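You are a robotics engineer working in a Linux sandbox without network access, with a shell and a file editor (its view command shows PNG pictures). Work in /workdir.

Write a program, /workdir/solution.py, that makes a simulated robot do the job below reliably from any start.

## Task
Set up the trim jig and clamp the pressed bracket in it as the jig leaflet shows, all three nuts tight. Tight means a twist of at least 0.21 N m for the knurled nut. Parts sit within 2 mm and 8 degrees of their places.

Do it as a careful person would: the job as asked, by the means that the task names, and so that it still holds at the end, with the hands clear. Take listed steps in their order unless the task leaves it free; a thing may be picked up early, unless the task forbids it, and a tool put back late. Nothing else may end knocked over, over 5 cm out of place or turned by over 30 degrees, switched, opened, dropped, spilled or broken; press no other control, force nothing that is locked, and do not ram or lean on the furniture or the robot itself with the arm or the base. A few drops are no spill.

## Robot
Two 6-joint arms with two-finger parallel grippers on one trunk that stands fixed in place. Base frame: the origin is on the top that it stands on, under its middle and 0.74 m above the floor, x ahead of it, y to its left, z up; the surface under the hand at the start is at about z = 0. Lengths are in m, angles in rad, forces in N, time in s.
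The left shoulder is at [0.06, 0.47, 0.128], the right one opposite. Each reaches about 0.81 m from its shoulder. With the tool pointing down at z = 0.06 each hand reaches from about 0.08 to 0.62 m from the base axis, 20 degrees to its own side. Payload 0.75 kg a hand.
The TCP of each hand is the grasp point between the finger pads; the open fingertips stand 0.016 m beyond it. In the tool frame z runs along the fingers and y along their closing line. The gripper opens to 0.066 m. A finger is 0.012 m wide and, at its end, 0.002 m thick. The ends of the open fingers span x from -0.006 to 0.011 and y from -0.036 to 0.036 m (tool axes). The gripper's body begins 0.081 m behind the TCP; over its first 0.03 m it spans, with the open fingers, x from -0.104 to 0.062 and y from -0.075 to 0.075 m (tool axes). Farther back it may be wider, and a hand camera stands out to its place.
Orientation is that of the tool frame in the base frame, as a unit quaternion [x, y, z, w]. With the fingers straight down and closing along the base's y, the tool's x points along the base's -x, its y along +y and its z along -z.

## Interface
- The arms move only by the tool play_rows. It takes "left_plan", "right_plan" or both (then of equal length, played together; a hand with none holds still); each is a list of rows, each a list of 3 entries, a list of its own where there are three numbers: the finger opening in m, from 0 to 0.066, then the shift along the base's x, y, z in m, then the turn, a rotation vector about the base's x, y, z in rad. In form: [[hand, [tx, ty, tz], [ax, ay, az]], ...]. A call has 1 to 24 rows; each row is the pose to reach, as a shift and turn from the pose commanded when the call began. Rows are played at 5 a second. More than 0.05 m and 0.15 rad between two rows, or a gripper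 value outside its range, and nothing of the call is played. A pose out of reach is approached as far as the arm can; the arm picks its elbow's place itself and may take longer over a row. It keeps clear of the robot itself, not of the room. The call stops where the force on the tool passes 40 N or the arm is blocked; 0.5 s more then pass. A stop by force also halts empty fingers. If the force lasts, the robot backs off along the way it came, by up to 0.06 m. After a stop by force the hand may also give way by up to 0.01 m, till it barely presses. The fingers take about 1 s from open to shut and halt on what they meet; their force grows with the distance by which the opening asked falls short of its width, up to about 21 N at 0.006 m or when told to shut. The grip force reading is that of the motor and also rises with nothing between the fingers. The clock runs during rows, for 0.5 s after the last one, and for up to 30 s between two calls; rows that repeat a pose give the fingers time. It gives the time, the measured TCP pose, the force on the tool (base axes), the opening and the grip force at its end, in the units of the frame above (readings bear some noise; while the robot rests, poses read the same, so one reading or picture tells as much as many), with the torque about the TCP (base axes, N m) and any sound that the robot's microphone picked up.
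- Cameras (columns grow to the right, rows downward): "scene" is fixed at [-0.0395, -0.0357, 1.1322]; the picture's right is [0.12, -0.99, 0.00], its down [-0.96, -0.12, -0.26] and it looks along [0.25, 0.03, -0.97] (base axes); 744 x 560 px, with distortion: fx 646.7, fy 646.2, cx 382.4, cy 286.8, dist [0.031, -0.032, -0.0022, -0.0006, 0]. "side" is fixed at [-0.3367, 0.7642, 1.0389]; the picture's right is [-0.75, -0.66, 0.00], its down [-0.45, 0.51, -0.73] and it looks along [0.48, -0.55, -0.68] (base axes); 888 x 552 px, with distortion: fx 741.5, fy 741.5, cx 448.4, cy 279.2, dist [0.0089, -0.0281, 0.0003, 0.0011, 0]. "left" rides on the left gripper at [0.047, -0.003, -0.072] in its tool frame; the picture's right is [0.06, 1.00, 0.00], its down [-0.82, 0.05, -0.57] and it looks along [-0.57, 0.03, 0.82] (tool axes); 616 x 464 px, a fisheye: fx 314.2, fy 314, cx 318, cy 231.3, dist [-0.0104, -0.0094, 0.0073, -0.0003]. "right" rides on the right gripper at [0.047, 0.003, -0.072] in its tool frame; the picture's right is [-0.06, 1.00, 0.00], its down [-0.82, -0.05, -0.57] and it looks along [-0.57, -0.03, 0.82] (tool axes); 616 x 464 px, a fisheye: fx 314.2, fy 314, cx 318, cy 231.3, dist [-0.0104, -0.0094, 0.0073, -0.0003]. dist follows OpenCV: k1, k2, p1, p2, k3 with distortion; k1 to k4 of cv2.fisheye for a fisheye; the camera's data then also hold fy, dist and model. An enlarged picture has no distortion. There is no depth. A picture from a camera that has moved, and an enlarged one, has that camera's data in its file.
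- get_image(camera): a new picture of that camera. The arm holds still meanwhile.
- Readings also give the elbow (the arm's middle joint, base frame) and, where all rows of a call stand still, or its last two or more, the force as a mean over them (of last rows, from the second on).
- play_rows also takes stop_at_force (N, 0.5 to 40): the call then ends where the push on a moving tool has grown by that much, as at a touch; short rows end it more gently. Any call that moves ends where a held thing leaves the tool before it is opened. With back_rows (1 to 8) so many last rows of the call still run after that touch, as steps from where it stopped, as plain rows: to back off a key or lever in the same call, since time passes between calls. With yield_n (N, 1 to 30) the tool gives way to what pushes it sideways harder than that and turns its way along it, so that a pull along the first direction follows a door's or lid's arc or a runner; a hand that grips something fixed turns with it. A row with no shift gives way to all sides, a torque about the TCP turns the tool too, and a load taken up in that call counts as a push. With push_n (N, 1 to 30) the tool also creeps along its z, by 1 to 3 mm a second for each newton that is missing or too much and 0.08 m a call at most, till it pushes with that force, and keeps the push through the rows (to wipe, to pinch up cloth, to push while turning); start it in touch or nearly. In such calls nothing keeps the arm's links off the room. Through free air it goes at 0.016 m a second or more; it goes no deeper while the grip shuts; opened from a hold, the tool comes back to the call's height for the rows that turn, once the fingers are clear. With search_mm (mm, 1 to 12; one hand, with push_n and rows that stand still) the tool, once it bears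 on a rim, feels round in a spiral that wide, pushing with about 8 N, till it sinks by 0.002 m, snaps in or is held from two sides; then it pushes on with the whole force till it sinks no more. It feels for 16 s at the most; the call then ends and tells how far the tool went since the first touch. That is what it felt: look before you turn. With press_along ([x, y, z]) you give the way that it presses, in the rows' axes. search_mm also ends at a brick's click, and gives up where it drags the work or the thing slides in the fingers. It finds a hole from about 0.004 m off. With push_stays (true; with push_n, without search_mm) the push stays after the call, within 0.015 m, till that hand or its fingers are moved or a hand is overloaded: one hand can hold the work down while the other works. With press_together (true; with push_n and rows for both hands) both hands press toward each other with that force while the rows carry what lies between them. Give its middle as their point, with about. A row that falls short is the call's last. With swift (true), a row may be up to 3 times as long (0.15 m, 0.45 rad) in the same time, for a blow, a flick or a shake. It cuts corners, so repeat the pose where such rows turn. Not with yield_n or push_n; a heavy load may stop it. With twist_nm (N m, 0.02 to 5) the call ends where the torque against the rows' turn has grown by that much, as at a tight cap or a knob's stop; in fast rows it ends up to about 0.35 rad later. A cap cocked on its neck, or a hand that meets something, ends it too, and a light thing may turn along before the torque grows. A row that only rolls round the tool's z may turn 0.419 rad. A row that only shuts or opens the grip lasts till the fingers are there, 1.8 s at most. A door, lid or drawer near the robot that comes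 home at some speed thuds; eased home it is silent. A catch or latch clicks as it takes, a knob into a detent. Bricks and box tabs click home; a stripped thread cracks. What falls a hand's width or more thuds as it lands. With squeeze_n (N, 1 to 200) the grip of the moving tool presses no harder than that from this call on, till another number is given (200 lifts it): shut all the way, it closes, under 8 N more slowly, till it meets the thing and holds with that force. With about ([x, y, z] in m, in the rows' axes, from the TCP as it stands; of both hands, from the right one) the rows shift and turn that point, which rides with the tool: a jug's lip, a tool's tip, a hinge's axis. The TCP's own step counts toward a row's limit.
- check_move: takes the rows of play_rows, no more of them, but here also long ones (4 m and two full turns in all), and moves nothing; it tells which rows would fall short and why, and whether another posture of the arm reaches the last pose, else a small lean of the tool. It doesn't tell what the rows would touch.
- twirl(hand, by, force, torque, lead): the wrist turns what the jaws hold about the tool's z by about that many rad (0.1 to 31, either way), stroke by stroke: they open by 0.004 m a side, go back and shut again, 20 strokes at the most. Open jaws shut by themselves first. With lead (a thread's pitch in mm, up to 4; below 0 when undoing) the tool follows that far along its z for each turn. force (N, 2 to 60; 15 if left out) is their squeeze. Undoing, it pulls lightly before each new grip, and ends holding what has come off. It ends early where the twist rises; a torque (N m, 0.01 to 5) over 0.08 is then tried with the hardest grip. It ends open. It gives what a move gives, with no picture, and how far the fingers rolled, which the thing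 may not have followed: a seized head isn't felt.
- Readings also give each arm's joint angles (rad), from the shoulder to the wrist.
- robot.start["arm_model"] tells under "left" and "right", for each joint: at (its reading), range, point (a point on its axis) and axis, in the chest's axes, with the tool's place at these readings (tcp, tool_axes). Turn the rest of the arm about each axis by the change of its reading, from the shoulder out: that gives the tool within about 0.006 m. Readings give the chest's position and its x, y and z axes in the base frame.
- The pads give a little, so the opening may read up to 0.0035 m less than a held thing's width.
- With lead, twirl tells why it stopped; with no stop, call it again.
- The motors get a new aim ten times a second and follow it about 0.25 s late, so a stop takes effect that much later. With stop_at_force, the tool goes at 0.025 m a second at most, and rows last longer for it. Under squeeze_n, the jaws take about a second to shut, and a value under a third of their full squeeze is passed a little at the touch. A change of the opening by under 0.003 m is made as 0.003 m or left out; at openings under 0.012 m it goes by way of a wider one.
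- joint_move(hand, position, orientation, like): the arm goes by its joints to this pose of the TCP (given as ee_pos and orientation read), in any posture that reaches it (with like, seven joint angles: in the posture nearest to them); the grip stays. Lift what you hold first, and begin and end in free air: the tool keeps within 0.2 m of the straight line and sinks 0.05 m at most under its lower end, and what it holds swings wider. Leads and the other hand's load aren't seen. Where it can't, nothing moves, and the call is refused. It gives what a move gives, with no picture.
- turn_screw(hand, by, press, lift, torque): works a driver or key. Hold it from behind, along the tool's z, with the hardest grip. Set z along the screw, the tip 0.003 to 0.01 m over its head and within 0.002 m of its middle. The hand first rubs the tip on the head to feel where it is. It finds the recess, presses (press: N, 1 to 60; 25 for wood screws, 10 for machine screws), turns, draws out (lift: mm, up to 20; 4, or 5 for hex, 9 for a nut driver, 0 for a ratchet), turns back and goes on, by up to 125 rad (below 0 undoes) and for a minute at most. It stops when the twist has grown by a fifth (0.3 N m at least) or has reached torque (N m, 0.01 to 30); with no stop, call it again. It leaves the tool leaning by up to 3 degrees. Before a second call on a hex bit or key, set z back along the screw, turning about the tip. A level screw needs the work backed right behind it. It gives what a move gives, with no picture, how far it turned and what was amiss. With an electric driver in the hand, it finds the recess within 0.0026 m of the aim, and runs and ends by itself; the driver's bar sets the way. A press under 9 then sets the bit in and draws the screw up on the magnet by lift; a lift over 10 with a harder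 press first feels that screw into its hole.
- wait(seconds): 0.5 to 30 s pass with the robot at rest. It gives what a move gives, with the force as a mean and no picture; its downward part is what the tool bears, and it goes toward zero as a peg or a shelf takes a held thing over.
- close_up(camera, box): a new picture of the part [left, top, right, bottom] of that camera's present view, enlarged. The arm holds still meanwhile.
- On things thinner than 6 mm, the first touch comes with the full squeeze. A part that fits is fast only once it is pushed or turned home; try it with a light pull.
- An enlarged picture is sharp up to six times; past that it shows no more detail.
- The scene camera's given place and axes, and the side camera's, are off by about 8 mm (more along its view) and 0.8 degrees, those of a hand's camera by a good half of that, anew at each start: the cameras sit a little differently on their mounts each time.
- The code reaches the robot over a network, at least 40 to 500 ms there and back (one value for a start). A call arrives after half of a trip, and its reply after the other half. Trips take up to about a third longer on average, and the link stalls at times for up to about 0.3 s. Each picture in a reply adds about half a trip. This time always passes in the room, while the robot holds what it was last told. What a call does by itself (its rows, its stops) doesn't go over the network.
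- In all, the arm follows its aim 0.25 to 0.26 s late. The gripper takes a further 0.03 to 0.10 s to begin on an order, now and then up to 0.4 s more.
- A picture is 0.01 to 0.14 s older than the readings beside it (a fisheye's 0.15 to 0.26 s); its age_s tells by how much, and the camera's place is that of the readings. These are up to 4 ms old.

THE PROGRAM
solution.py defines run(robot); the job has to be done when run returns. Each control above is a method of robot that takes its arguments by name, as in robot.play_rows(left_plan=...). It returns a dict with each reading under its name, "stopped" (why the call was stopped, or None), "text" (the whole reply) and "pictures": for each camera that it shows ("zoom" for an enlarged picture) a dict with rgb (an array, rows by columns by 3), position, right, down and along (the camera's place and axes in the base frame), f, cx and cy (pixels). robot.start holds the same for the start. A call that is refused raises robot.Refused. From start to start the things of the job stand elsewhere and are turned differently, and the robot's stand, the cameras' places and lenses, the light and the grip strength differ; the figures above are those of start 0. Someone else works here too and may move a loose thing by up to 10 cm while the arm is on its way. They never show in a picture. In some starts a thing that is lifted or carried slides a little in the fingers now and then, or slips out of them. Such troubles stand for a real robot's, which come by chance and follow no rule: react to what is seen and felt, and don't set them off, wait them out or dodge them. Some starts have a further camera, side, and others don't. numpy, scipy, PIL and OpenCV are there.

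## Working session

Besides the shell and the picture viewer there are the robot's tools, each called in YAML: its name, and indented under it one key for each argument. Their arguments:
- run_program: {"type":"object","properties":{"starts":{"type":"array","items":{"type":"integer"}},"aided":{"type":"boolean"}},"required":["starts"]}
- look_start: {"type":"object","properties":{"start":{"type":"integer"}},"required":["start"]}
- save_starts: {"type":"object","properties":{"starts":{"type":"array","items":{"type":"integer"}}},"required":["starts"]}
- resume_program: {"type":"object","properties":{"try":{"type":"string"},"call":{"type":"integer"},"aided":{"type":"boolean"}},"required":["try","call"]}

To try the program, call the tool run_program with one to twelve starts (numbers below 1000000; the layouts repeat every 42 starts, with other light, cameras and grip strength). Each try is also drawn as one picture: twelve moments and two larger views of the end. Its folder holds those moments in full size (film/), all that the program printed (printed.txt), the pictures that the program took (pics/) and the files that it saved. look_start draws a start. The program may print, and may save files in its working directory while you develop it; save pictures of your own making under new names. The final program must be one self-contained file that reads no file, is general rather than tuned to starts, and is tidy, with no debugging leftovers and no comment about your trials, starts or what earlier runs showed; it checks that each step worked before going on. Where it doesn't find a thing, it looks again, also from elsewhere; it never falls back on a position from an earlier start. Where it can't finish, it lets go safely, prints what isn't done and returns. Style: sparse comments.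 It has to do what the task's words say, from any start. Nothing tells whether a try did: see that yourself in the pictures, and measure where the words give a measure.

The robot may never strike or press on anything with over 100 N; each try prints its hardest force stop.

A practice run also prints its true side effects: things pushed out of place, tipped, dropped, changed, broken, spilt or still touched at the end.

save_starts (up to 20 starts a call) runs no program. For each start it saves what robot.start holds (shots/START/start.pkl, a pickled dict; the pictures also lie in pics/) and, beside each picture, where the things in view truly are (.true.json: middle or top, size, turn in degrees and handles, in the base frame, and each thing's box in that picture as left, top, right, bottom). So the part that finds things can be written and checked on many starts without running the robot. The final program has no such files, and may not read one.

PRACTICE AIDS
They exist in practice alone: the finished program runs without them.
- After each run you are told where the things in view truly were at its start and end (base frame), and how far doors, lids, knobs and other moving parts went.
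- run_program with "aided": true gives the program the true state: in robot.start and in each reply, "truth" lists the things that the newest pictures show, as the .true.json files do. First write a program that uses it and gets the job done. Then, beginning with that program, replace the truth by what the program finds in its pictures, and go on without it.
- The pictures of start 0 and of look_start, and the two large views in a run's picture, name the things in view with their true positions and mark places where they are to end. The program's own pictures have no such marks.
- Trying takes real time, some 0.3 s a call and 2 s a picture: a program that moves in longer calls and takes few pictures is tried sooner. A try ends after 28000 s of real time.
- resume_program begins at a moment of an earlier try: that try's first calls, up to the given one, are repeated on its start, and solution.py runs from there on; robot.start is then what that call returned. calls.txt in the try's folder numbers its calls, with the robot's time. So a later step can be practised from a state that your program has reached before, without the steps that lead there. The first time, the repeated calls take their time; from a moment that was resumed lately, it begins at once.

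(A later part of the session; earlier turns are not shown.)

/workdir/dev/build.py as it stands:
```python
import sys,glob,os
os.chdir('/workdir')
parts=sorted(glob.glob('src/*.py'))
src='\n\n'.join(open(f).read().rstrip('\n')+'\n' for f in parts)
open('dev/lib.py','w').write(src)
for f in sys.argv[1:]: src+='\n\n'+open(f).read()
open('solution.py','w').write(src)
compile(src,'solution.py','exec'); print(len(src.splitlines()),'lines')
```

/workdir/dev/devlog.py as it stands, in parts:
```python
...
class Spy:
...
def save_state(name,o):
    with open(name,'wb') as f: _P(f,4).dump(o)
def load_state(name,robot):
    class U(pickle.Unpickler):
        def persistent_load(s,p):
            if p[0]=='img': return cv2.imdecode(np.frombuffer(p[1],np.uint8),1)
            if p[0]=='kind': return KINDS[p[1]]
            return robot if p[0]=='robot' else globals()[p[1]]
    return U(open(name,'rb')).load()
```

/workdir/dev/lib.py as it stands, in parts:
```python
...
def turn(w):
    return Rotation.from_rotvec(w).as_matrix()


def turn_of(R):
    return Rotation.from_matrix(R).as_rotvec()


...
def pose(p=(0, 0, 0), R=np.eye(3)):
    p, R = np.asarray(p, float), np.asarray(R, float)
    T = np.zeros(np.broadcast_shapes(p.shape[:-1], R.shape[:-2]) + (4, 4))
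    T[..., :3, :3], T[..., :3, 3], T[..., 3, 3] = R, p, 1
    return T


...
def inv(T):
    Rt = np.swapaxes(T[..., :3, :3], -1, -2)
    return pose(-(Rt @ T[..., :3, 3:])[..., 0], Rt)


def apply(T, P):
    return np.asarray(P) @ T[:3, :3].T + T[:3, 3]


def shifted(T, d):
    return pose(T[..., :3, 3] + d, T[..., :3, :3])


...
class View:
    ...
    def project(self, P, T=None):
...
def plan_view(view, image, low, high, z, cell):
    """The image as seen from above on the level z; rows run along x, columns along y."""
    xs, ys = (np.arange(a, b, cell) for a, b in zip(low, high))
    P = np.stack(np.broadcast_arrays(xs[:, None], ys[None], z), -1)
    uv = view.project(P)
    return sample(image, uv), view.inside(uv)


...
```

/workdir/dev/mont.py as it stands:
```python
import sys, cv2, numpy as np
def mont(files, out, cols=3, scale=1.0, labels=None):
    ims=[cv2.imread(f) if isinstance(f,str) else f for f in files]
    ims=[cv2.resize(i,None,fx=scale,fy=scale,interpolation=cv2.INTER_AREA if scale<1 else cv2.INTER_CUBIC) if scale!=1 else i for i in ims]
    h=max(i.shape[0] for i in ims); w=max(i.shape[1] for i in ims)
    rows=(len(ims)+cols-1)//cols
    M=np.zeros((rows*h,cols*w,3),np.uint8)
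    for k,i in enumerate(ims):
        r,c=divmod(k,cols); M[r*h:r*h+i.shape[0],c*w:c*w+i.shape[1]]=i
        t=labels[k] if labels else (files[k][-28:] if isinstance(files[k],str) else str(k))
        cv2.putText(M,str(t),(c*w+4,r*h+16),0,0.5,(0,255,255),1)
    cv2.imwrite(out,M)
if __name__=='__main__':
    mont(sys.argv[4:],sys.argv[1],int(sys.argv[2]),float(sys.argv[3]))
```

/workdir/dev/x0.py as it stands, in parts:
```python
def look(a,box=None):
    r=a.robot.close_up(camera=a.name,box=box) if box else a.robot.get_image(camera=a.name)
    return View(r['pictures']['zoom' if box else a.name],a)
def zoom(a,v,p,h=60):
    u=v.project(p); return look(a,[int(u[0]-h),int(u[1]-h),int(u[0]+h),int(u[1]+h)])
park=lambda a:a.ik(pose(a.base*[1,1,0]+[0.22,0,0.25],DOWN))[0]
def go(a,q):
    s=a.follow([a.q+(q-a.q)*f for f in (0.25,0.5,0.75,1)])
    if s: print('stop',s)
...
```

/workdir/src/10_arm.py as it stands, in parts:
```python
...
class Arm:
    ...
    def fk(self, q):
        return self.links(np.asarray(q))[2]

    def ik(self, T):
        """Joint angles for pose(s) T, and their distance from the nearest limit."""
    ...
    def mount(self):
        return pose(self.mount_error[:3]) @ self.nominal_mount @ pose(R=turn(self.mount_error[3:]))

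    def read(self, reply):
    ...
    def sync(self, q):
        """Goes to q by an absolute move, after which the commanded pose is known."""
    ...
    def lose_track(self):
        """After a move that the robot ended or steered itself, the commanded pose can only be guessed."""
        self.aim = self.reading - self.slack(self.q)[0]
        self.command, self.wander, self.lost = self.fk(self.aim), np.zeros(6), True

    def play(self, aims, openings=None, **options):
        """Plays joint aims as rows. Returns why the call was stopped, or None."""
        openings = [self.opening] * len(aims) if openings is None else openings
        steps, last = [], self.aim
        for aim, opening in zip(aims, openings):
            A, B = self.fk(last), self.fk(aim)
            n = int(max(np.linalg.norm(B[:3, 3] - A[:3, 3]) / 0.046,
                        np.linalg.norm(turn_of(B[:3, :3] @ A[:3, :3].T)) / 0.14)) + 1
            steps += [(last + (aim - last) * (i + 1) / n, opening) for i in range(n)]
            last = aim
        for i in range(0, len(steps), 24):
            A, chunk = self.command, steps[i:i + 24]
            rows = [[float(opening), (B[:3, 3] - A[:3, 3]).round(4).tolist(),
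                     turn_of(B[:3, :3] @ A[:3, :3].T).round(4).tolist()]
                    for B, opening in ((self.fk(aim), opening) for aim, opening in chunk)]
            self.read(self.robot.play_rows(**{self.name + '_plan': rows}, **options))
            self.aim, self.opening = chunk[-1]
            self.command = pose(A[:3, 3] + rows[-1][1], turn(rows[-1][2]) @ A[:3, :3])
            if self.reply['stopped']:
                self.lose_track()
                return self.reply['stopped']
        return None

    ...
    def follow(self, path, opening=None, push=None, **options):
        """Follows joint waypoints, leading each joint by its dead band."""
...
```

resume_program:
  try: "010_start1"
  call: 34

```text
start 1: the program ran to its end; ended at 374 s after 247 calls; force stops 0; side effects: none; picture: runs/014_start1/film.png
truly, at the start (base frame, m): black rest button middle [0.079, 0.245, 0.016], turned 57.0 degrees; black rest button middle [0.351, 0.403, 0.016], turned -81.0 degrees; black rest button middle [0.489, 0.317, 0.016], turned 169.0 degrees; brass locating pin middle [0.091, 0.024, 0.023], turned -134.0 degrees; brass locating pin middle [0.179, 0.368, 0.023], turned -147.0 degrees; red guide post middle [0.421, 0.34, 0.036], turned 57.0 degrees; red guide post middle [0.475, 0.085, 0.036], turned 115.0 degrees; blue heel post middle [0.172, 0.197, 0.02], turned 61.0 degrees; blue heel post middle [0.225, 0.398, 0.02], turned -175.0 degrees; blue heel post middle [0.222, 0.302, 0.02], turned 36.0 degrees; pressed seat bracket middle [0.414, -0.508, 0.015], turned 22.0 degrees; clamp strap middle [0.431, -0.277, 0.02], turned -99.0 degrees; thick washer middle [0.35, -0.264, 0.017], turned -99.0 degrees; clamp strap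 middle [0.424, -0.322, 0.02], turned -99.0 degrees; thick washer middle [0.343, -0.309, 0.017], turned -99.0 degrees; clamp strap middle [0.416, -0.368, 0.02], turned -99.0 degrees
truly, at the end (base frame, m): black rest button middle [0.079, 0.245, 0.016], turned 57.0 degrees; black rest button middle [0.351, 0.403, 0.016], turned -81.0 degrees; black rest button middle [0.489, 0.317, 0.016], turned 169.0 degrees; brass locating pin middle [0.091, 0.024, 0.023], turned -134.0 degrees; brass locating pin middle [0.179, 0.368, 0.023], turned -147.0 degrees; red guide post middle [0.421, 0.34, 0.036], turned 57.0 degrees; red guide post middle [0.475, 0.085, 0.036], turned 115.0 degrees; blue heel post middle [0.172, 0.197, 0.02], turned 61.0 degrees; blue heel post middle [0.225, 0.398, 0.02], turned -175.0 degrees; blue heel post middle [0.222, 0.302, 0.02], turned 36.0 degrees; pressed seat bracket middle [0.414, -0.508, 0.015], turned 22.0 degrees; clamp strap middle [0.431, -0.277, 0.02], turned -99.0 degrees; thick washer middle [0.35, -0.264, 0.017], turned -99.0 degrees; clamp strap middle [0.424, -0.322, 0.02], turned -99.0 degrees; thick washer middle [0.343, -0.309, 0.017], turned -99.0 degrees; clamp strap middle [0.416, -0.368, 0.02], turned -99.0 degrees
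5 0.24 1.49]
9 r 0.39 6 True [-1.16  0.69  1.29] [-0.12 -0.34  1.36] [-0.2   0.35 -0.66] [-0.61  0.6  -1.05]
10 r 0.45 1 True [-0.61 -0.24  0.26] [0.52 0.13 1.12] [0.52 0.13 0.12] [-1.31 -0.67 -0.25]
11 r 0.51 9 False [ 0.87  0.77 -0.37] [-0.26 -0.59  0.02] [-0.3  -0.53  1.95] [-0.17  0.76 -1.29]
12 r 0.34 9 False [-0.39 -2.92  0.7 ] [ 0.54 -0.33  1.12] [0.09 0.38 1.02] [-1.04  0.67 -1.81]
13 r 0.34 3 True [-0.48  0.14  0.31] [ 0.57 -0.03 -0.43] [ 0.15 -0.43  0.8 ] [ 0.17 -0.34  0.23]
14 r 0.47 8 True [-0.17 -0.02 -0.49] [-0.34 -0.72  1.61] [-0.24  0.05  0.79] [-0.56  0.84 -0.08]
15 r 0.45 2 True [-0.11  2.8   0.05] [-0.61 -0.2   0.29] [ 0.19 -0.44 -0.12] [ 0.35 -0.76 -0.72]
16 r 0.36 4 True [ 1.8   1.22 -0.17] [ 0.1   0.3  -0.15] [-0.06  0.15  0.19] [-0.33  0.24  0.29]
17 r 0.51 9 False [ 1.1   0.61 -0.21] [-0.08  0.28 -1.78] [-0.61 -0.09  1.43] [-0.24 -1.41 -1.89]
18 r 0.37 9 True [ 1.41  0.26 -1.21] [-0.24  0.1  -0.26] [0.1  0.37 0.16] [-0.33  0.16  1.37]
19 r 0.53 4 True [-1.48 -1.88 -0.  ] [0.17 0.63 0.58] [ 0.32 -0.12 -0.92] [-0.11  0.2   0.75]
20 r 0.39 1 True [ 0.03 -0.74  0.8 ] [-0.01  0.17  0.63] [-0.01  0.17 -0.37] [ 0.06  0.79 -0.51]
21 r 0.50 9 False [1.2  1.08 1.2 ] [-0.71 -0.58 -0.48] [-0.14  0.11  1.03] [-0.01 -0.42  0.09]
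22 r 0.38 9 False [0.88 0.38 1.13] [-1.4   0.22  0.36] [-0.35 -0.57  0.07] [ 0.34  0.62 -0.55]
23 r 0.55 3 True [-1.6   0.94 -1.32] [-0.31 -0.44 -2.08] [-0.54  0.04  0.76] [-0.4  -0.24 -0.73]
24 r 0.54 6 True [ 0.11 -0.58 -0.25] [ 0.16 -0.65 -0.85] [-0.47  0.27 -0.59] [-1.27  0.28  0.81]
25 r 0.34 2 True [-0.41  0.13 -0.42] [ 0.01 -0.72 -0.02] [0.23 0.18 0.99] [0.38 0.44 0.71]
26 r 0.52 6 True [ 0.56 -0.81 -1.1 ] [-0.44  0.56  1.67] [-0.37  0.38 -0.35] [ 0.8  -0.81 -0.6 ]
27 r 0.39 1 True [ 0.51 -0.13  0.33] [ 0.44 -0.4   1.24] [ 0.44 -0.4   0.24] [ 0.05  0.   -0.41]
28 r 0.52 4 True [-1.42 -0.73 -0.02] [0.85 0.86 0.32] [ 0.36 -0.03 -0.35] [ 1.07 -0.61 -1.82]
29 r 0.37 2 True [-0.72 -1.67 -1.27] [1.29 0.81 0.18] [ 0.19 -0.11  0.16] [-0.05 -0.22  1.82]
rms [1.06 0.95 1.22 2.36 2.61 3.47] [0.88 1.19 0.98 3.05 1.71 3.56] mean [ 0.08 -0.04 -0.02  0.75  0.36  0.17]
rms [0.66 0.54 1.04 7.49 3.92 2.58] [0.58 0.59 1.15 8.7  3.99 3.05] mean [-0.01 -0.1   0.11 -4.44 -1.6   0.02]
rms [ 0.39  0.3   0.6  10.44  5.71  2.62] [0.35 0.32 0.93 9.82 6.21 2.07] mean [-0.08 -0.01  0.26 -5.68 -2.72 -0.6 ]
rms [0.99 0.75 1.01 3.53 3.04 1.62] [0.29 0.74 1.08 7.66 6.03 2.58] mean [-0.04  0.03 -0.24 -1.68 -0.38 -0.2 ]
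calls 5.2 0.7666666666666667
```

```bash
cd /workdir && ls runs/010_start1/pics | tail -3; python3 dev/mont.py v/m1.png 1 1.6 runs/010_start1/pics/043_scene.png
```

```text
040_right.png
042_scene.json
042_scene.png[ WARN:0@0.008] global loadsave.cpp:275 findDecoder imread_('runs/010_start1/pics/043_scene.png'): can't open/read file: check file path/integrity
Traceback (most recent call last):
  File "/workdir/dev/mont.py", line 14, in <module>
    mont(sys.argv[4:],sys.argv[1],int(sys.argv[2]),float(sys.argv[3]))
    ~~~~^^^^^^^^^^^^^^^^^^^^^^^^^^^^^^^^^^^^^^^^^^^^^^^^^^^^^^^^^^^^^^
  File "/workdir/dev/mont.py", line 4, in mont
    ims=[cv2.resize(i,None,fx=scale,fy=scale,interpolation=cv2.INTER_AREA if scale<1 else cv2.INTER_CUBIC) if scale!=1 else i for i in ims]
         ~~~~~~~~~~^^^^^^^^^^^^^^^^^^^^^^^^^^^^^^^^^^^^^^^^^^^^^^^^^^^^^^^^^^^^^^^^^^^^^^^^^^^^^^^^^^^^^^^
cv2.error: OpenCV(4.12.0) /io/opencv/modules/imgproc/src/resize.cpp:4208: error: (-215:Assertion failed) !ssize.empty() in function 'resize'
```

View /workdir/v/m1.png

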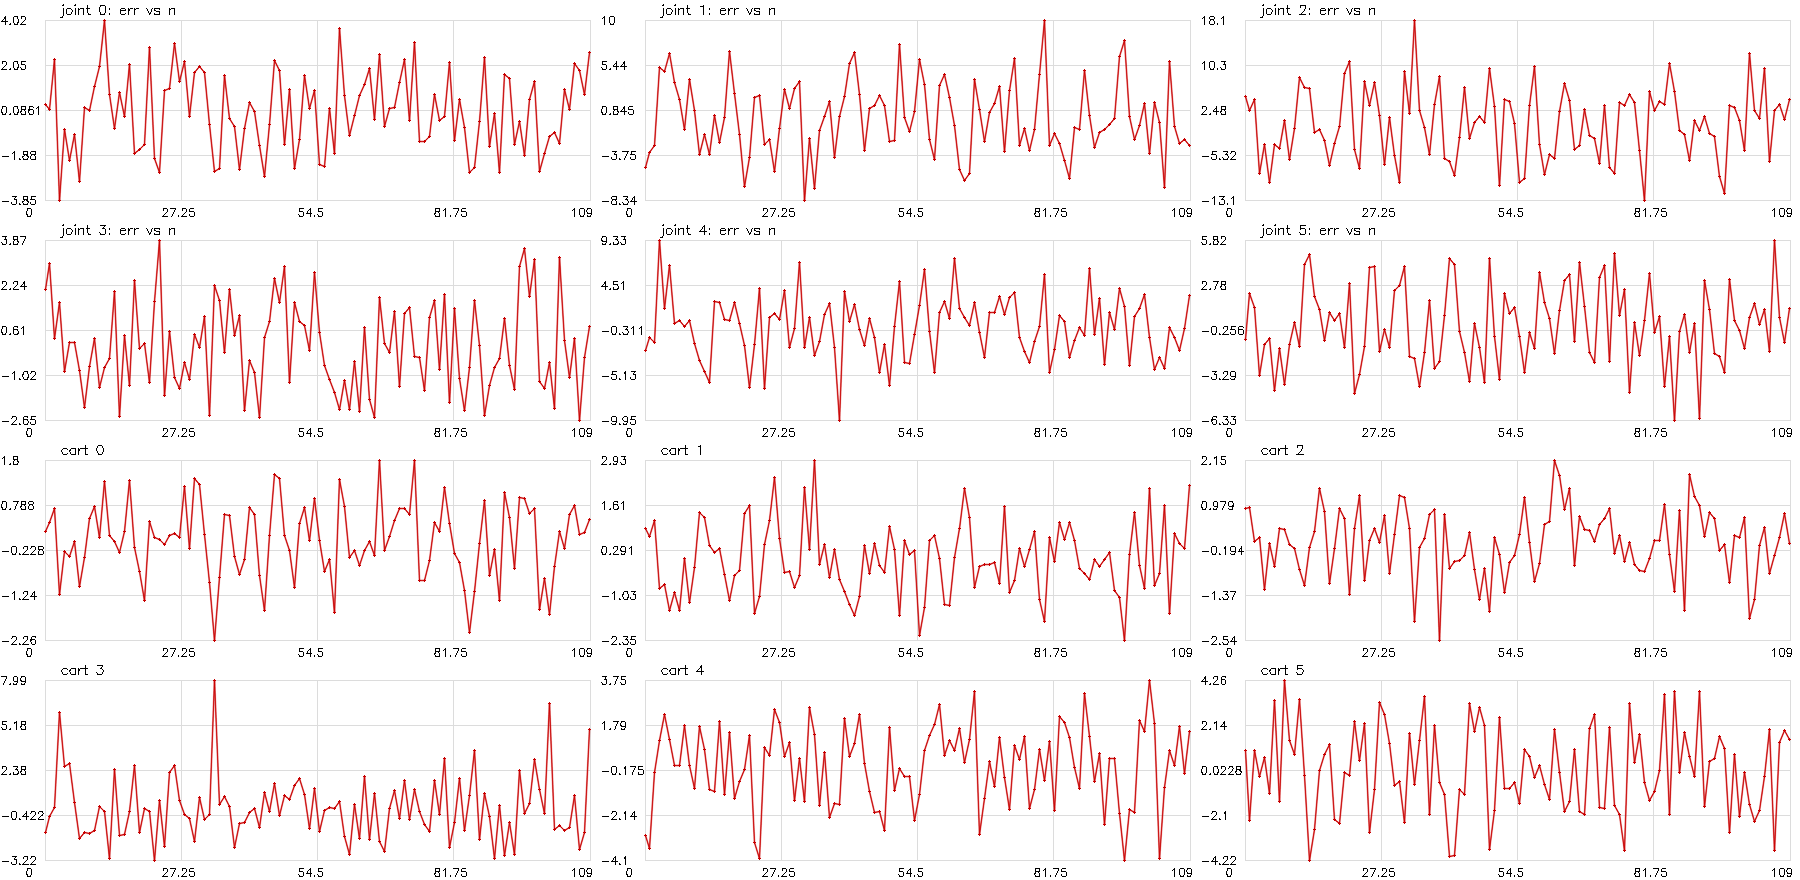

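```bash
cd /workdir/dev && cat > ck.py <<'EOF'
from lib import *
import lib, pickle
np.set_printoptions(precision=2,suppress=True,linewidth=170)
def load(name):
    class U(pickle.Unpickler):
        def persistent_load(s,p):
            if p[0]=='img': return cv2.imdecode(np.frombuffer(p[1],np.uint8),1)
            if p[0]=='kind': return lib.KINDS[p[1]]
            return None if p[0]=='robot' else getattr(lib,p[1])
    return U(open(name,'rb')).load()
def bgr(v): return np.ascontiguousarray(v.rgb[:,:,::-1])
def plan(v,z,low,high,cell,grid=0.05,gain=1):
    im,ok=plan_view(v,v.rgb,low,high,z,cell); im=np.ascontiguousarray(np.clip(im[::-1,::-1,::-1]*float(gain),0,255).astype(np.uint8)); H,W=im.shape[:2]
    for x in np.arange(np.ceil(low[0]/grid),high[0]/grid)*grid:
        r=int(round(H-1-(x-low[0])/cell)); im[r,::4]=(0,255,255); cv2.putText(im,'%.0f'%(x*1e3),(0,r-2),0,0.35,(0,255,255))
    for y in np.arange(np.ceil(low[1]/grid),high[1]/grid)*grid:
        c=int(round(W-1-(y-low[1])/cell)); im[::4,c]=(0,255,255); cv2.putText(im,'%.0f'%(y*1e3),(c+2,10),0,0.35,(0,255,255))
    return im
EOF
python3 -c "
from ck import *
arms,cal,sc,tr=load('../runs/010_start1/ck.pkl')
cv2.imwrite('../v/m1.png',plan(sc,0.015,(-0.05,-0.7),(0.6,0.5),0.001))
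"
```

```text
(no output)
```

View /workdir/v/m1.png

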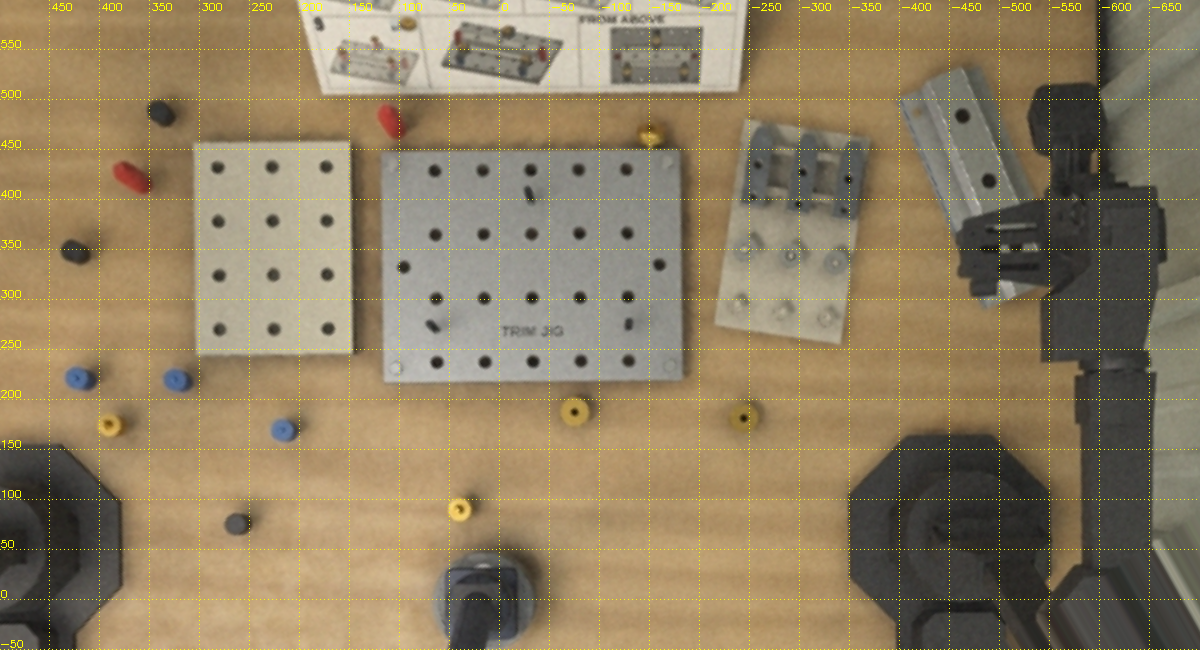

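```bash
cd /workdir && cat >> dev/x0.py <<'EOF'
def view_pose(a,p,dist,elev,az,off=0.3):
    d=np.array([np.cos(elev)*np.cos(az),np.cos(elev)*np.sin(az),-np.sin(elev)])
    side=np.cross(Z,[np.cos(az),np.sin(az),0])
    z=turn(side*off)@d; x=np.cross(-side,z)
    x=np.cross(side,z); R=np.column_stack([x,side,z])
    return pose(np.array(p)-d*dist-R@a.mount[:3,3],R)
def shoot(a,p,dist,elev,az,h=60):
    T=view_pose(a,p,dist,np.radians(elev),np.radians(az)); q,m=a.ik(T)
    if m<0: print('unreachable',p,elev,az); return []
    up=lambda T:a.ik(shifted(T,Z*max(0,0.17-T[2,3])))[0]
    a.follow([up(a.tool),up(T),q]); a.robot.wait(seconds=0.5)
    v=look(a); z=zoom(a,v,np.array(p),h); v.tag=z.tag=(p,elev,az); print(p,elev,az,T[:3,3]); return [v,z]
EOF
cat > dev/x3.py <<'EOF'
def run(robot):
    robot=Spy(robot)
    arms,cal,sc,truth=load_state('/workdir/runs/010_start1/ck.pkl',robot)
    L,R=arms; V=[]
    for a in arms: a.lose_track(); a.sync(park(a))
    for p,azs in [((0.079,0.245,0.016),(-110,)),((0.179,0.368,0.023),(-110,)),((0.421,0.34,0.04),(-60,)),((0.172,0.197,0.02),(-100,))]:
        for az in azs:
            V+=shoot(L,p,0.19,24,az+50 if p[0]<0.2 else az+30,55); V+=shoot(L,p,0.17,60,az,55)
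    go(L,park(L))
    for p,l in [((0.182,-0.262,0.008),[(0.19,24,100,45),(0.16,75,60,45)]),((0.270,-0.147,0.05),[(0.18,22,60,60),(0.16,70,90,50)]),
                ((0.431,-0.277,0.02),[(0.16,88,0,90),(0.17,30,70,90),(0.17,45,0,90)]),((0.35,-0.264,0.017),[(0.16,88,0,45),(0.18,26,60,45)]),
                ((0.414,-0.508,0.015),[(0.22,88,22,180),(0.24,35,22,150),(0.2,40,-68,180),(0.2,45,112,180)]),((0.465,-0.168,0.012),[(0.19,70,60,45)])]:
        for d,e,az,h in l: V+=shoot(R,p,d,e,az,h)
    save_state('views.pkl',(V,cal.plate))
EOF
python3 dev/build.py dev/devlog.py dev/x0.py dev/x3.py; cd dev; python3 -c "
from ck import *
exec(open('x0.py').read())
arms,cal,sc,tr=load('../runs/010_start1/ck.pkl'); L,R=arms
for e in (24,60,88):
  T=view_pose(L,(0.2,0.2,0.02),0.19,np.radians(e),0); print(T, np.linalg.det(T[:3,:3]), (T@L.mount)[:3,3], apply(T,[[0,0,.016],[.063,0,-.084],[-.11,0,-.122]]))
"
```

```text
606 lines
[[-0.66  0.    0.75  0.1 ]
 [ 0.    1.    0.    0.2 ]
 [-0.75  0.   -0.66  0.09]
 [ 0.    0.    0.    1.  ]] 0.9999999999999999 [0.03 0.2  0.1 ] [[ 0.12  0.2   0.08]
 [-0.    0.2   0.1 ]
 [ 0.08  0.2   0.25]]
[[-0.98  0.    0.22  0.16]
 [ 0.    1.    0.    0.2 ]
 [-0.22  0.   -0.98  0.13]
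 [ 0.    0.    0.    1.  ]] 0.9999999999999998 [0.1  0.2  0.18] [[0.17 0.2  0.12]
 [0.08 0.2  0.2 ]
 [0.24 0.2  0.28]]
[[-0.97  0.   -0.26  0.22]
 [ 0.    1.    0.    0.2 ]
 [ 0.26  0.   -0.97  0.14]
 [ 0.    0.    0.    1.  ]] 0.9999999999999998 [0.19 0.2  0.21] [[0.22 0.2  0.12]
 [0.18 0.2  0.23]
 [0.36 0.2  0.23]]
```

```bash
cd /workdir && cat > dev/x3.py <<'EOF'
def run(robot):
    robot=Spy(robot)
    arms,cal,sc,truth=load_state('/workdir/runs/010_start1/ck.pkl',robot)
    L,R=arms; V=[]
    for a in arms: a.lose_track(); a.sync(park(a))
    for p,l in [((0.489,0.317,0.016),[(0.19,26,-50,50),(0.17,65,-20,50)]),((0.475,0.085,0.036),[(0.19,22,-60,80),(0.19,60,-45,70)]),
                ((0.091,0.024,0.023),[(0.19,24,-110,60),(0.17,60,-110,55)]),((0.172,0.197,0.02),[(0.17,65,-90,50)])]:
        for d,e,az,h in l: V+=shoot(L,p,d,e,az,h)
    go(L,park(L))
    for p,l in [((0.188,-0.093,0.008),[(0.19,24,100,45),(0.16,75,70,45)]),((0.270,-0.147,0.05),[(0.18,22,60,60),(0.16,70,90,50)]),
                ((0.431,-0.277,0.02),[(0.16,88,0,100),(0.17,30,70,100),(0.17,45,0,90)]),((0.35,-0.264,0.017),[(0.16,88,0,45),(0.18,26,60,45)]),
                ((0.414,-0.508,0.015),[(0.22,88,22,180),(0.2,50,10,150),(0.2,45,-60,180)]),((0.465,-0.168,0.012),[(0.19,70,60,45)])]:
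        for d,e,az,h in l: V+=shoot(R,p,d,e,az,h)
    save_state('views.pkl',(V,cal.plate))
EOF
python3 dev/build.py dev/devlog.py dev/x0.py dev/x3.py
```

```text
606 lines
```

resume_program:
  try: "010_start1"
  call: 34

```text
start 1: the program crashed; ended at 70 s after 3 calls; force stops 0; side effects: none; picture: runs/015_start1/film.png
truly, at the start (base frame, m): black rest button middle [0.079, 0.245, 0.016], turned 57.0 degrees; black rest button middle [0.351, 0.403, 0.016], turned -81.0 degrees; black rest button middle [0.489, 0.317, 0.016], turned 169.0 degrees; brass locating pin middle [0.091, 0.024, 0.023], turned -134.0 degrees; brass locating pin middle [0.179, 0.368, 0.023], turned -147.0 degrees; red guide post middle [0.421, 0.34, 0.036], turned 57.0 degrees; red guide post middle [0.475, 0.085, 0.036], turned 115.0 degrees; blue heel post middle [0.172, 0.197, 0.02], turned 61.0 degrees; blue heel post middle [0.225, 0.398, 0.02], turned -175.0 degrees; blue heel post middle [0.222, 0.302, 0.02], turned 36.0 degrees; pressed seat bracket middle [0.414, -0.508, 0.015], turned 22.0 degrees; clamp strap middle [0.431, -0.277, 0.02], turned -99.0 degrees; thick washer middle [0.35, -0.264, 0.017], turned -99.0 degrees; clamp strap middle [0.424, -0.322, 0.02], turned -99.0 degrees; thick washer middle [0.343, -0.309, 0.017], turned -99.0 degrees; clamp strap middle [0.416, -0.368, 0.02], turned -99.0 degrees
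truly, at the end (base frame, m): black rest button middle [0.079, 0.245, 0.016], turned 57.0 degrees; black rest button middle [0.351, 0.403, 0.016], turned -81.0 degrees; black rest button middle [0.489, 0.317, 0.016], turned 169.0 degrees; brass locating pin middle [0.091, 0.024, 0.023], turned -134.0 degrees; brass locating pin middle [0.179, 0.368, 0.023], turned -147.0 degrees; red guide post middle [0.421, 0.34, 0.036], turned 57.0 degrees; red guide post middle [0.475, 0.085, 0.036], turned 115.0 degrees; blue heel post middle [0.172, 0.197, 0.02], turned 61.0 degrees; blue heel post middle [0.225, 0.398, 0.02], turned -175.0 degrees; blue heel post middle [0.222, 0.302, 0.02], turned 36.0 degrees; pressed seat bracket middle [0.414, -0.508, 0.015], turned 22.0 degrees; clamp strap middle [0.431, -0.277, 0.02], turned -99.0 degrees; thick washer middle [0.35, -0.264, 0.017], turned -99.0 degrees; clamp strap middle [0.424, -0.322, 0.02], turned -99.0 degrees; thick washer middle [0.343, -0.309, 0.017], turned -99.0 degrees; clamp strap middle [0.416, -0.368, 0.02], turned -99.0 degrees
Traceback (most recent call last):
  File "solution.py", line 600, in run
    for d,e,az,h in l: V+=shoot(L,p,d,e,az,h)
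                          ~~~~~^^^^^^^^^^^^^^
  File "solution.py", line 589, in shoot
    a.follow([up(a.tool),up(T),q]); a.robot.wait(seconds=0.5)
    ~~~~~~~~^^^^^^^^^^^^^^^^^^^^^^
  File "solution.py", line 245, in follow
    stopped = self.play(aims, None if opening is None else [opening] * len(aims), **options)
  File "solution.py", line 219, in play
    self.read(self.robot.play_rows(**{self.name + '_plan': rows}, **options))
              ~~~~~~~~~~~~~~~~~~~~^^^^^^^^^^^^^^^^^^^^^^^^^^^^^^^^^^^^^^^^^^
  File "solution.py", line 523, in g
    r=f(**a); s.n+=1
Refused: row 3 steps farther than a row can; nothing moved
```

```bash
cd /workdir && python3 - <<'EOF'
s=open('src/10_arm.py').read()
old=s[s.index("            A, B = self.fk(last), self.fk(aim)\n"):s.index("            last = aim\n")]
new='''            n = 1
            while True:
                between = np.linspace(last, aim, n + 1)
                T = self.fk(between)
                excess = max(np.linalg.norm(np.diff(T[:, :3, 3], axis=0), axis=1).max() / 0.048,
                             np.linalg.norm(turn_of((T[1:] @ inv(T[:-1]))[:, :3, :3]), axis=1).max() / 0.146)
                if excess <= 1:
                    break
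                n = max(n + 1, int(n * excess))
            steps += [(q, opening) for q in between[1:]]
'''
s=s.replace(old,new)
open('src/10_arm.py','w').write(s)
EOF
python3 dev/build.py dev/devlog.py dev/x0.py dev/x3.py
```

```text
612 lines
```

resume_program:
  try: "010_start1"
  call: 34

```text
start 1: the program crashed; ended at 155 s after 67 calls; force stops 0; side effects: none; picture: runs/016_start1/film.png
truly, at the start (base frame, m): black rest button middle [0.079, 0.245, 0.016], turned 57.0 degrees; black rest button middle [0.351, 0.403, 0.016], turned -81.0 degrees; black rest button middle [0.489, 0.317, 0.016], turned 169.0 degrees; brass locating pin middle [0.091, 0.024, 0.023], turned -134.0 degrees; brass locating pin middle [0.179, 0.368, 0.023], turned -147.0 degrees; red guide post middle [0.421, 0.34, 0.036], turned 57.0 degrees; red guide post middle [0.475, 0.085, 0.036], turned 115.0 degrees; blue heel post middle [0.172, 0.197, 0.02], turned 61.0 degrees; blue heel post middle [0.225, 0.398, 0.02], turned -175.0 degrees; blue heel post middle [0.222, 0.302, 0.02], turned 36.0 degrees; pressed seat bracket middle [0.414, -0.508, 0.015], turned 22.0 degrees; clamp strap middle [0.431, -0.277, 0.02], turned -99.0 degrees; thick washer middle [0.35, -0.264, 0.017], turned -99.0 degrees; clamp strap middle [0.424, -0.322, 0.02], turned -99.0 degrees; thick washer middle [0.343, -0.309, 0.017], turned -99.0 degrees; clamp strap middle [0.416, -0.368, 0.02], turned -99.0 degrees
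truly, at the end (base frame, m): black rest button middle [0.079, 0.245, 0.016], turned 57.0 degrees; black rest button middle [0.351, 0.403, 0.016], turned -81.0 degrees; black rest button middle [0.489, 0.317, 0.016], turned 169.0 degrees; brass locating pin middle [0.091, 0.024, 0.023], turned -134.0 degrees; brass locating pin middle [0.179, 0.368, 0.023], turned -147.0 degrees; red guide post middle [0.421, 0.34, 0.036], turned 57.0 degrees; red guide post middle [0.475, 0.085, 0.036], turned 115.0 degrees; blue heel post middle [0.172, 0.197, 0.02], turned 61.0 degrees; blue heel post middle [0.225, 0.398, 0.02], turned -175.0 degrees; blue heel post middle [0.222, 0.302, 0.02], turned 36.0 degrees; pressed seat bracket middle [0.414, -0.508, 0.015], turned 22.0 degrees; clamp strap middle [0.431, -0.277, 0.02], turned -99.0 degrees; thick washer middle [0.35, -0.264, 0.017], turned -99.0 degrees; clamp strap middle [0.424, -0.322, 0.02], turned -99.0 degrees; thick washer middle [0.343, -0.309, 0.017], turned -99.0 degrees; clamp strap middle [0.416, -0.368, 0.02], turned -99.0 degrees
(0.489, 0.317, 0.016) 26 -50 [0.43 0.39 0.09]
(0.489, 0.317, 0.016) 65 -20 [0.47 0.33 0.11]
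(0.475, 0.085, 0.036) 22 -60 [0.43 0.17 0.1 ]
(0.475, 0.085, 0.036) 60 -45 [0.45 0.11 0.15]
(0.091, 0.024, 0.023) 24 -110 [0.13 0.11 0.09]
(0.091, 0.024, 0.023) 60 -110 [0.1  0.05 0.12]
(0.172, 0.197, 0.02) 65 -90 [0.18 0.22 0.12]
(0.188, -0.093, 0.008) 24 100 [ 0.2  -0.17  0.07]
(0.188, -0.093, 0.008) 75 70 [ 0.19 -0.08  0.08]
unreachable (0.27, -0.147, 0.05) 22 60
(0.27, -0.147, 0.05) 70 90 [ 0.27 -0.14  0.12]
(0.431, -0.277, 0.02) 88 0 [ 0.46 -0.28  0.09]
(0.431, -0.277, 0.02) 30 70 [ 0.42 -0.33  0.08]
(0.431, -0.277, 0.02) 45 0 [ 0.4  -0.28  0.1 ]
(0.35, -0.264, 0.017) 88 0 [ 0.38 -0.27  0.09]
(0.35, -0.264, 0.017) 26 60 [ 0.32 -0.32  0.08]
Traceback (most recent call last):
  File "solution.py", line 611, in run
    for d,e,az,h in l: V+=shoot(R,p,d,e,az,h)
                          ~~~~~^^^^^^^^^^^^^^
  File "solution.py", line 596, in shoot
    v=look(a); z=zoom(a,v,np.array(p),h); v.tag=z.tag=(p,elev,az); print(p,elev,az,T[:3,3]); return [v,z]
                 ~~~~^^^^^^^^^^^^^^^^^^^
  File "solution.py", line 564, in zoom
    u=v.project(p); return look(a,[int(u[0]-h),int(u[1]-h),int(u[0]+h),int(u[1]+h)])
                           ~~~~^^^^^^^^^^^^^^^^^^^^^^^^^^^^^^^^^^^^^^^^^^^^^^^^^^^^^
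  File "solution.py", line 561, in look
    r=a.robot.close_up(camera=a.name,box=box) if box else a.robot.get_image(camera=a.name)
      ~~~~~~~~~~~~~~~~^^^^^^^^^^^^^^^^^^^^^^^
  File "solution.py", line 529, in g
    r=f(**a); s.n+=1
Refused: -45 is not a number from 0 to 464
```

```bash
cd /workdir && ls runs/016_start1/pics/*zoom.png | wc -l; cat $(ls runs/016_start1/pics/*zoom.json | head -1); echo; python3 - <<'EOF'
s=open('dev/x0.py').read()
s=s.replace("u=v.project(p); return","u=np.clip(v.project(p),h,v.size-h); return")
open('dev/x0.py','w').write(s)
EOF
cat > dev/x3.py <<'EOF'
def run(robot):
    robot=Spy(robot)
    arms,cal,sc,truth=load_state('/workdir/runs/010_start1/ck.pkl',robot)
    L,R=arms; V=[]
    for a in arms: a.lose_track(); a.sync(park(a))
    for p,l in [((0.414,-0.508,0.015),[(0.22,78,22,180),(0.2,50,10,150),(0.2,45,-60,180)]),((0.465,-0.168,0.012),[(0.19,70,60,45)]),((0.398,-0.05,0.05),[(0.2,22,55,60)])]:
        for d,e,az,h in l: V+=shoot(R,p,d,e,az,h)
EOF
python3 dev/build.py dev/devlog.py dev/x0.py dev/x3.py;  python3 dev/mont.py v/m1.png 4 0.75 $(ls runs/016_start1/pics/*zoom.png)
```

```text
15
{"position": [0.3738, 0.4541, 0.102], "right": [0.7467, 0.664, -0.0388], "down": [0.1378, -0.0974, 0.9857], "along": [0.6507, -0.7414, -0.1642], "f": 1700.1, "cx": 356.1, "cy": 868.8, "age_s": 0.228}
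605 lines
```

resume_program:
  try: "010_start1"
  call: 34

```text
start 1: the program ran to its end; ended at 88 s after 18 calls; force stops 0; side effects: none; picture: runs/017_start1/film.png
truly, at the start (base frame, m): black rest button middle [0.079, 0.245, 0.016], turned 57.0 degrees; black rest button middle [0.351, 0.403, 0.016], turned -81.0 degrees; black rest button middle [0.489, 0.317, 0.016], turned 169.0 degrees; brass locating pin middle [0.091, 0.024, 0.023], turned -134.0 degrees; brass locating pin middle [0.179, 0.368, 0.023], turned -147.0 degrees; red guide post middle [0.421, 0.34, 0.036], turned 57.0 degrees; red guide post middle [0.475, 0.085, 0.036], turned 115.0 degrees; blue heel post middle [0.172, 0.197, 0.02], turned 61.0 degrees; blue heel post middle [0.225, 0.398, 0.02], turned -175.0 degrees; blue heel post middle [0.222, 0.302, 0.02], turned 36.0 degrees; pressed seat bracket middle [0.414, -0.508, 0.015], turned 22.0 degrees; clamp strap middle [0.431, -0.277, 0.02], turned -99.0 degrees; thick washer middle [0.35, -0.264, 0.017], turned -99.0 degrees; clamp strap middle [0.424, -0.322, 0.02], turned -99.0 degrees; thick washer middle [0.343, -0.309, 0.017], turned -99.0 degrees; clamp strap middle [0.416, -0.368, 0.02], turned -99.0 degrees
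truly, at the end (base frame, m): black rest button middle [0.079, 0.245, 0.016], turned 57.0 degrees; black rest button middle [0.351, 0.403, 0.016], turned -81.0 degrees; black rest button middle [0.489, 0.317, 0.016], turned 169.0 degrees; brass locating pin middle [0.091, 0.024, 0.023], turned -134.0 degrees; brass locating pin middle [0.179, 0.368, 0.023], turned -147.0 degrees; red guide post middle [0.421, 0.34, 0.036], turned 57.0 degrees; red guide post middle [0.475, 0.085, 0.036], turned 115.0 degrees; blue heel post middle [0.172, 0.197, 0.02], turned 61.0 degrees; blue heel post middle [0.225, 0.398, 0.02], turned -175.0 degrees; blue heel post middle [0.222, 0.302, 0.02], turned 36.0 degrees; pressed seat bracket middle [0.414, -0.508, 0.015], turned 22.0 degrees; clamp strap middle [0.431, -0.277, 0.02], turned -99.0 degrees; thick washer middle [0.35, -0.264, 0.017], turned -99.0 degrees; clamp strap middle [0.424, -0.322, 0.02], turned -99.0 degrees; thick washer middle [0.343, -0.309, 0.017], turned -99.0 degrees; clamp strap middle [0.416, -0.368, 0.02], turned -99.0 degrees
(0.414, -0.508, 0.015) 78 22 [ 0.42 -0.51  0.15]
(0.414, -0.508, 0.015) 50 10 [ 0.37 -0.52  0.12]
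(0.414, -0.508, 0.015) 45 -60 [ 0.38 -0.46  0.11]
(0.465, -0.168, 0.012) 70 60 [ 0.46 -0.18  0.12]
unreachable (0.398, -0.05, 0.05) 22 55
```

View /workdir/v/m1.png

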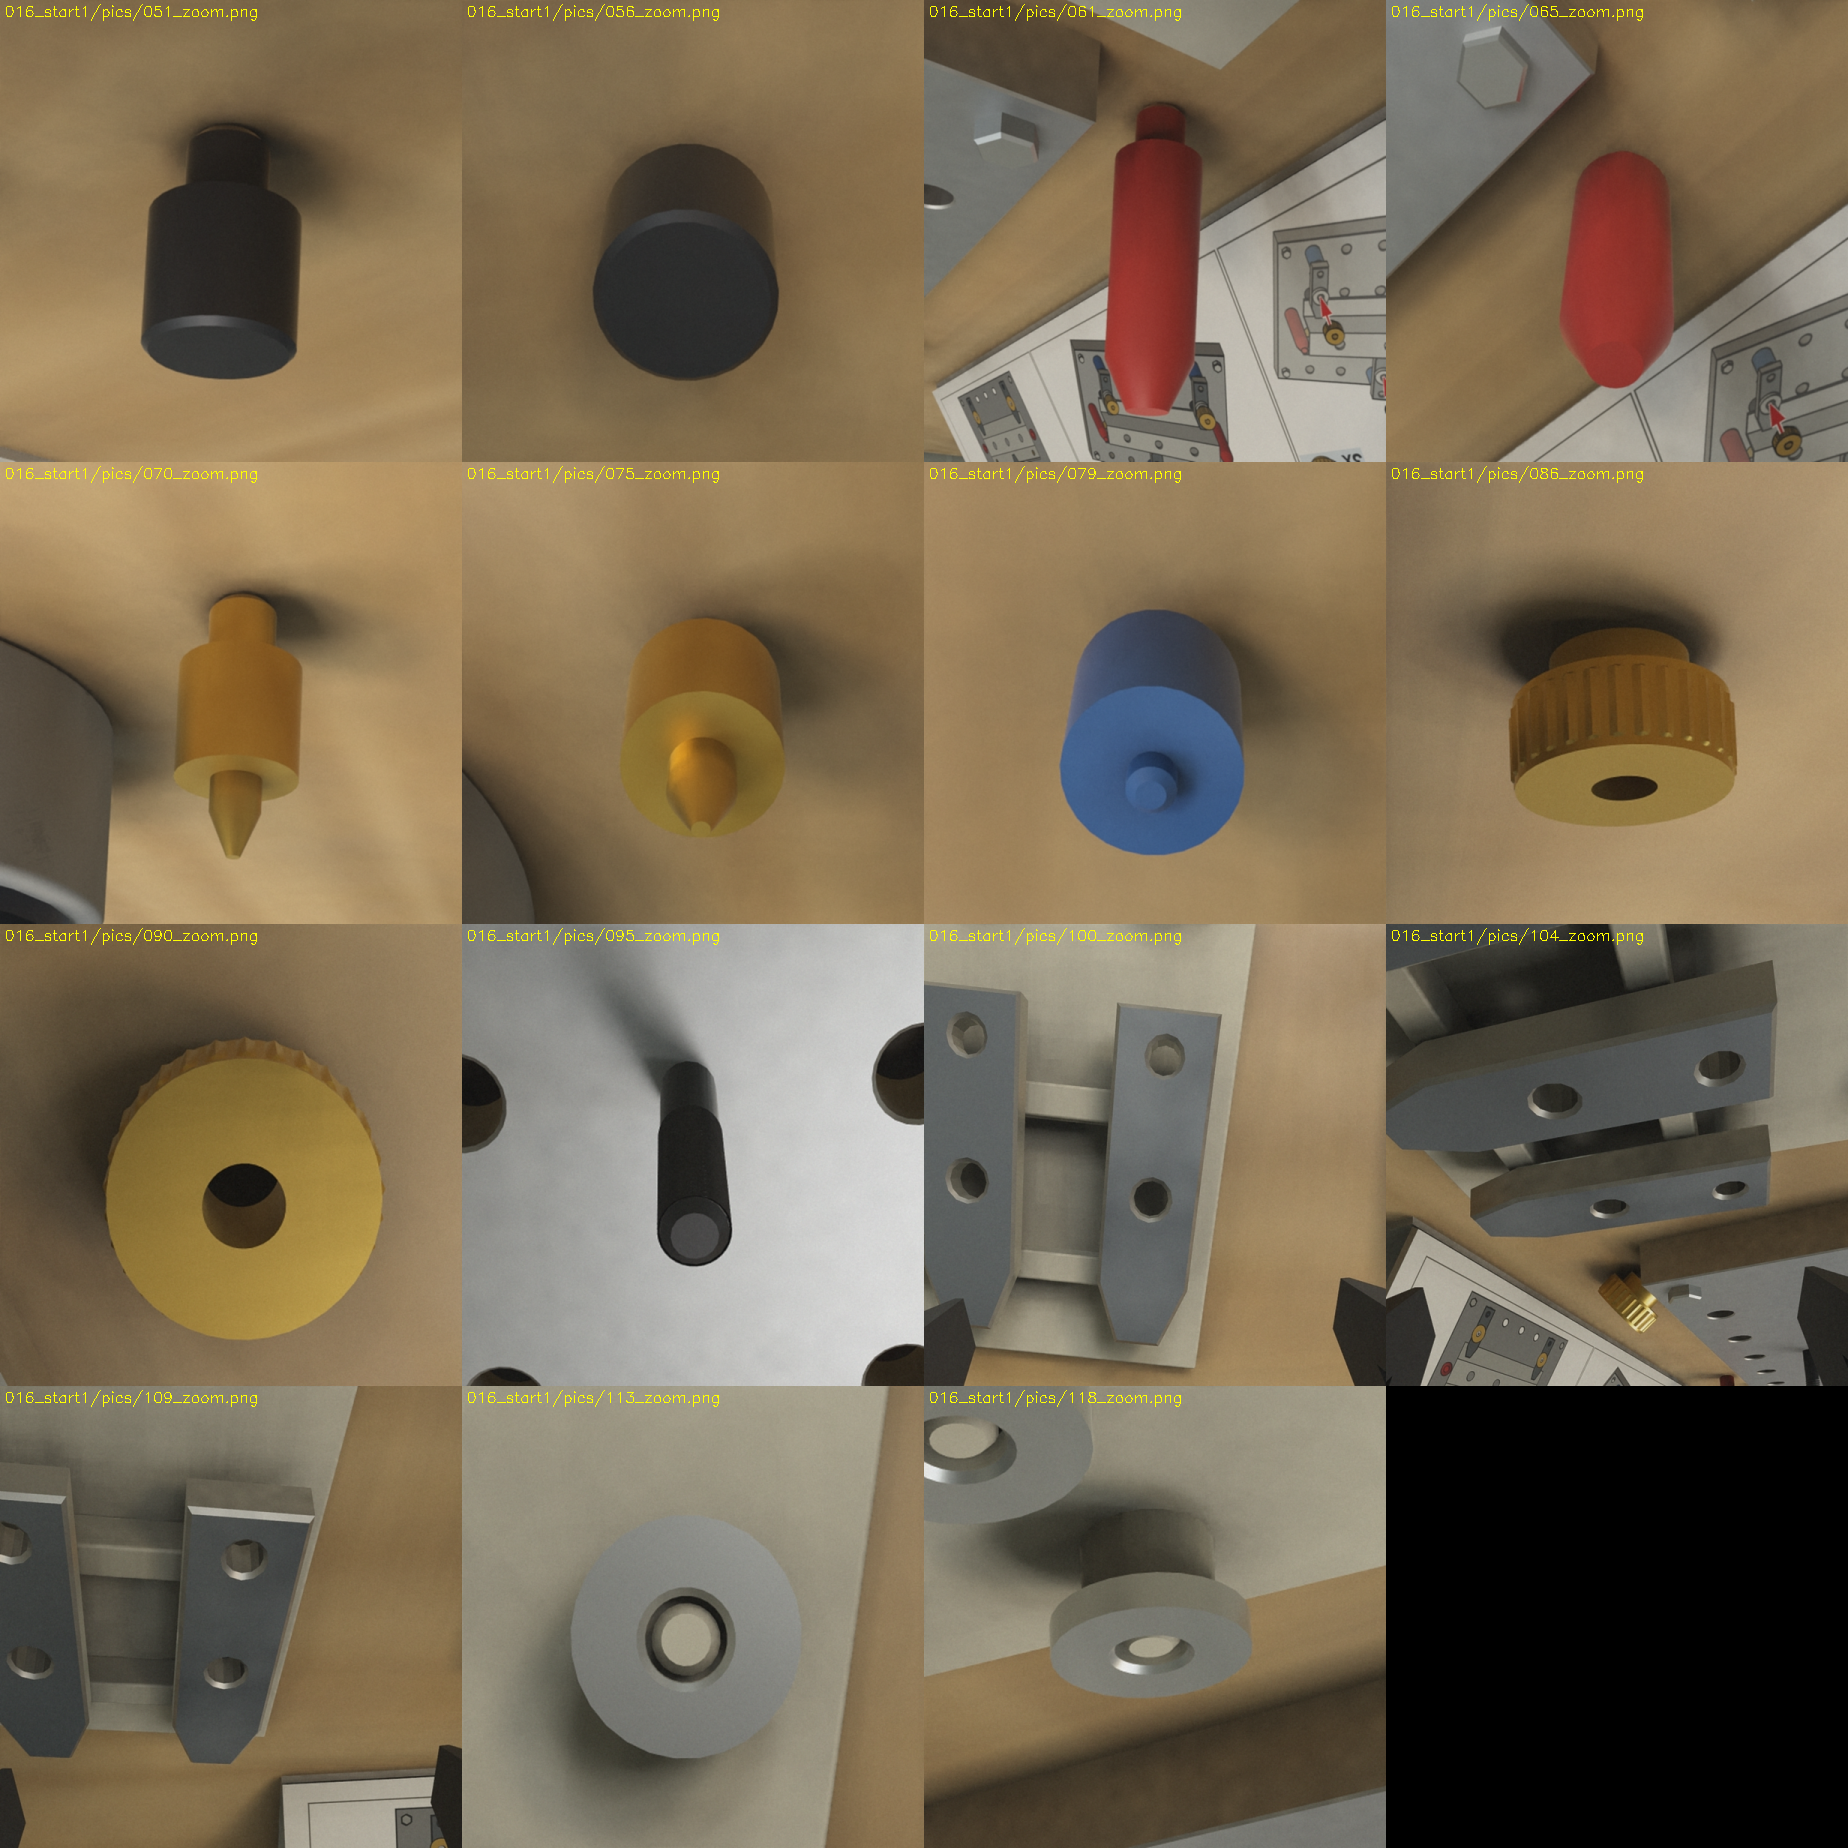

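```bash
cd /workdir && python3 dev/mont.py v/m1.png 4 0.75 $(ls runs/017_start1/pics/*zoom.png)
```

```text
(no output)
```

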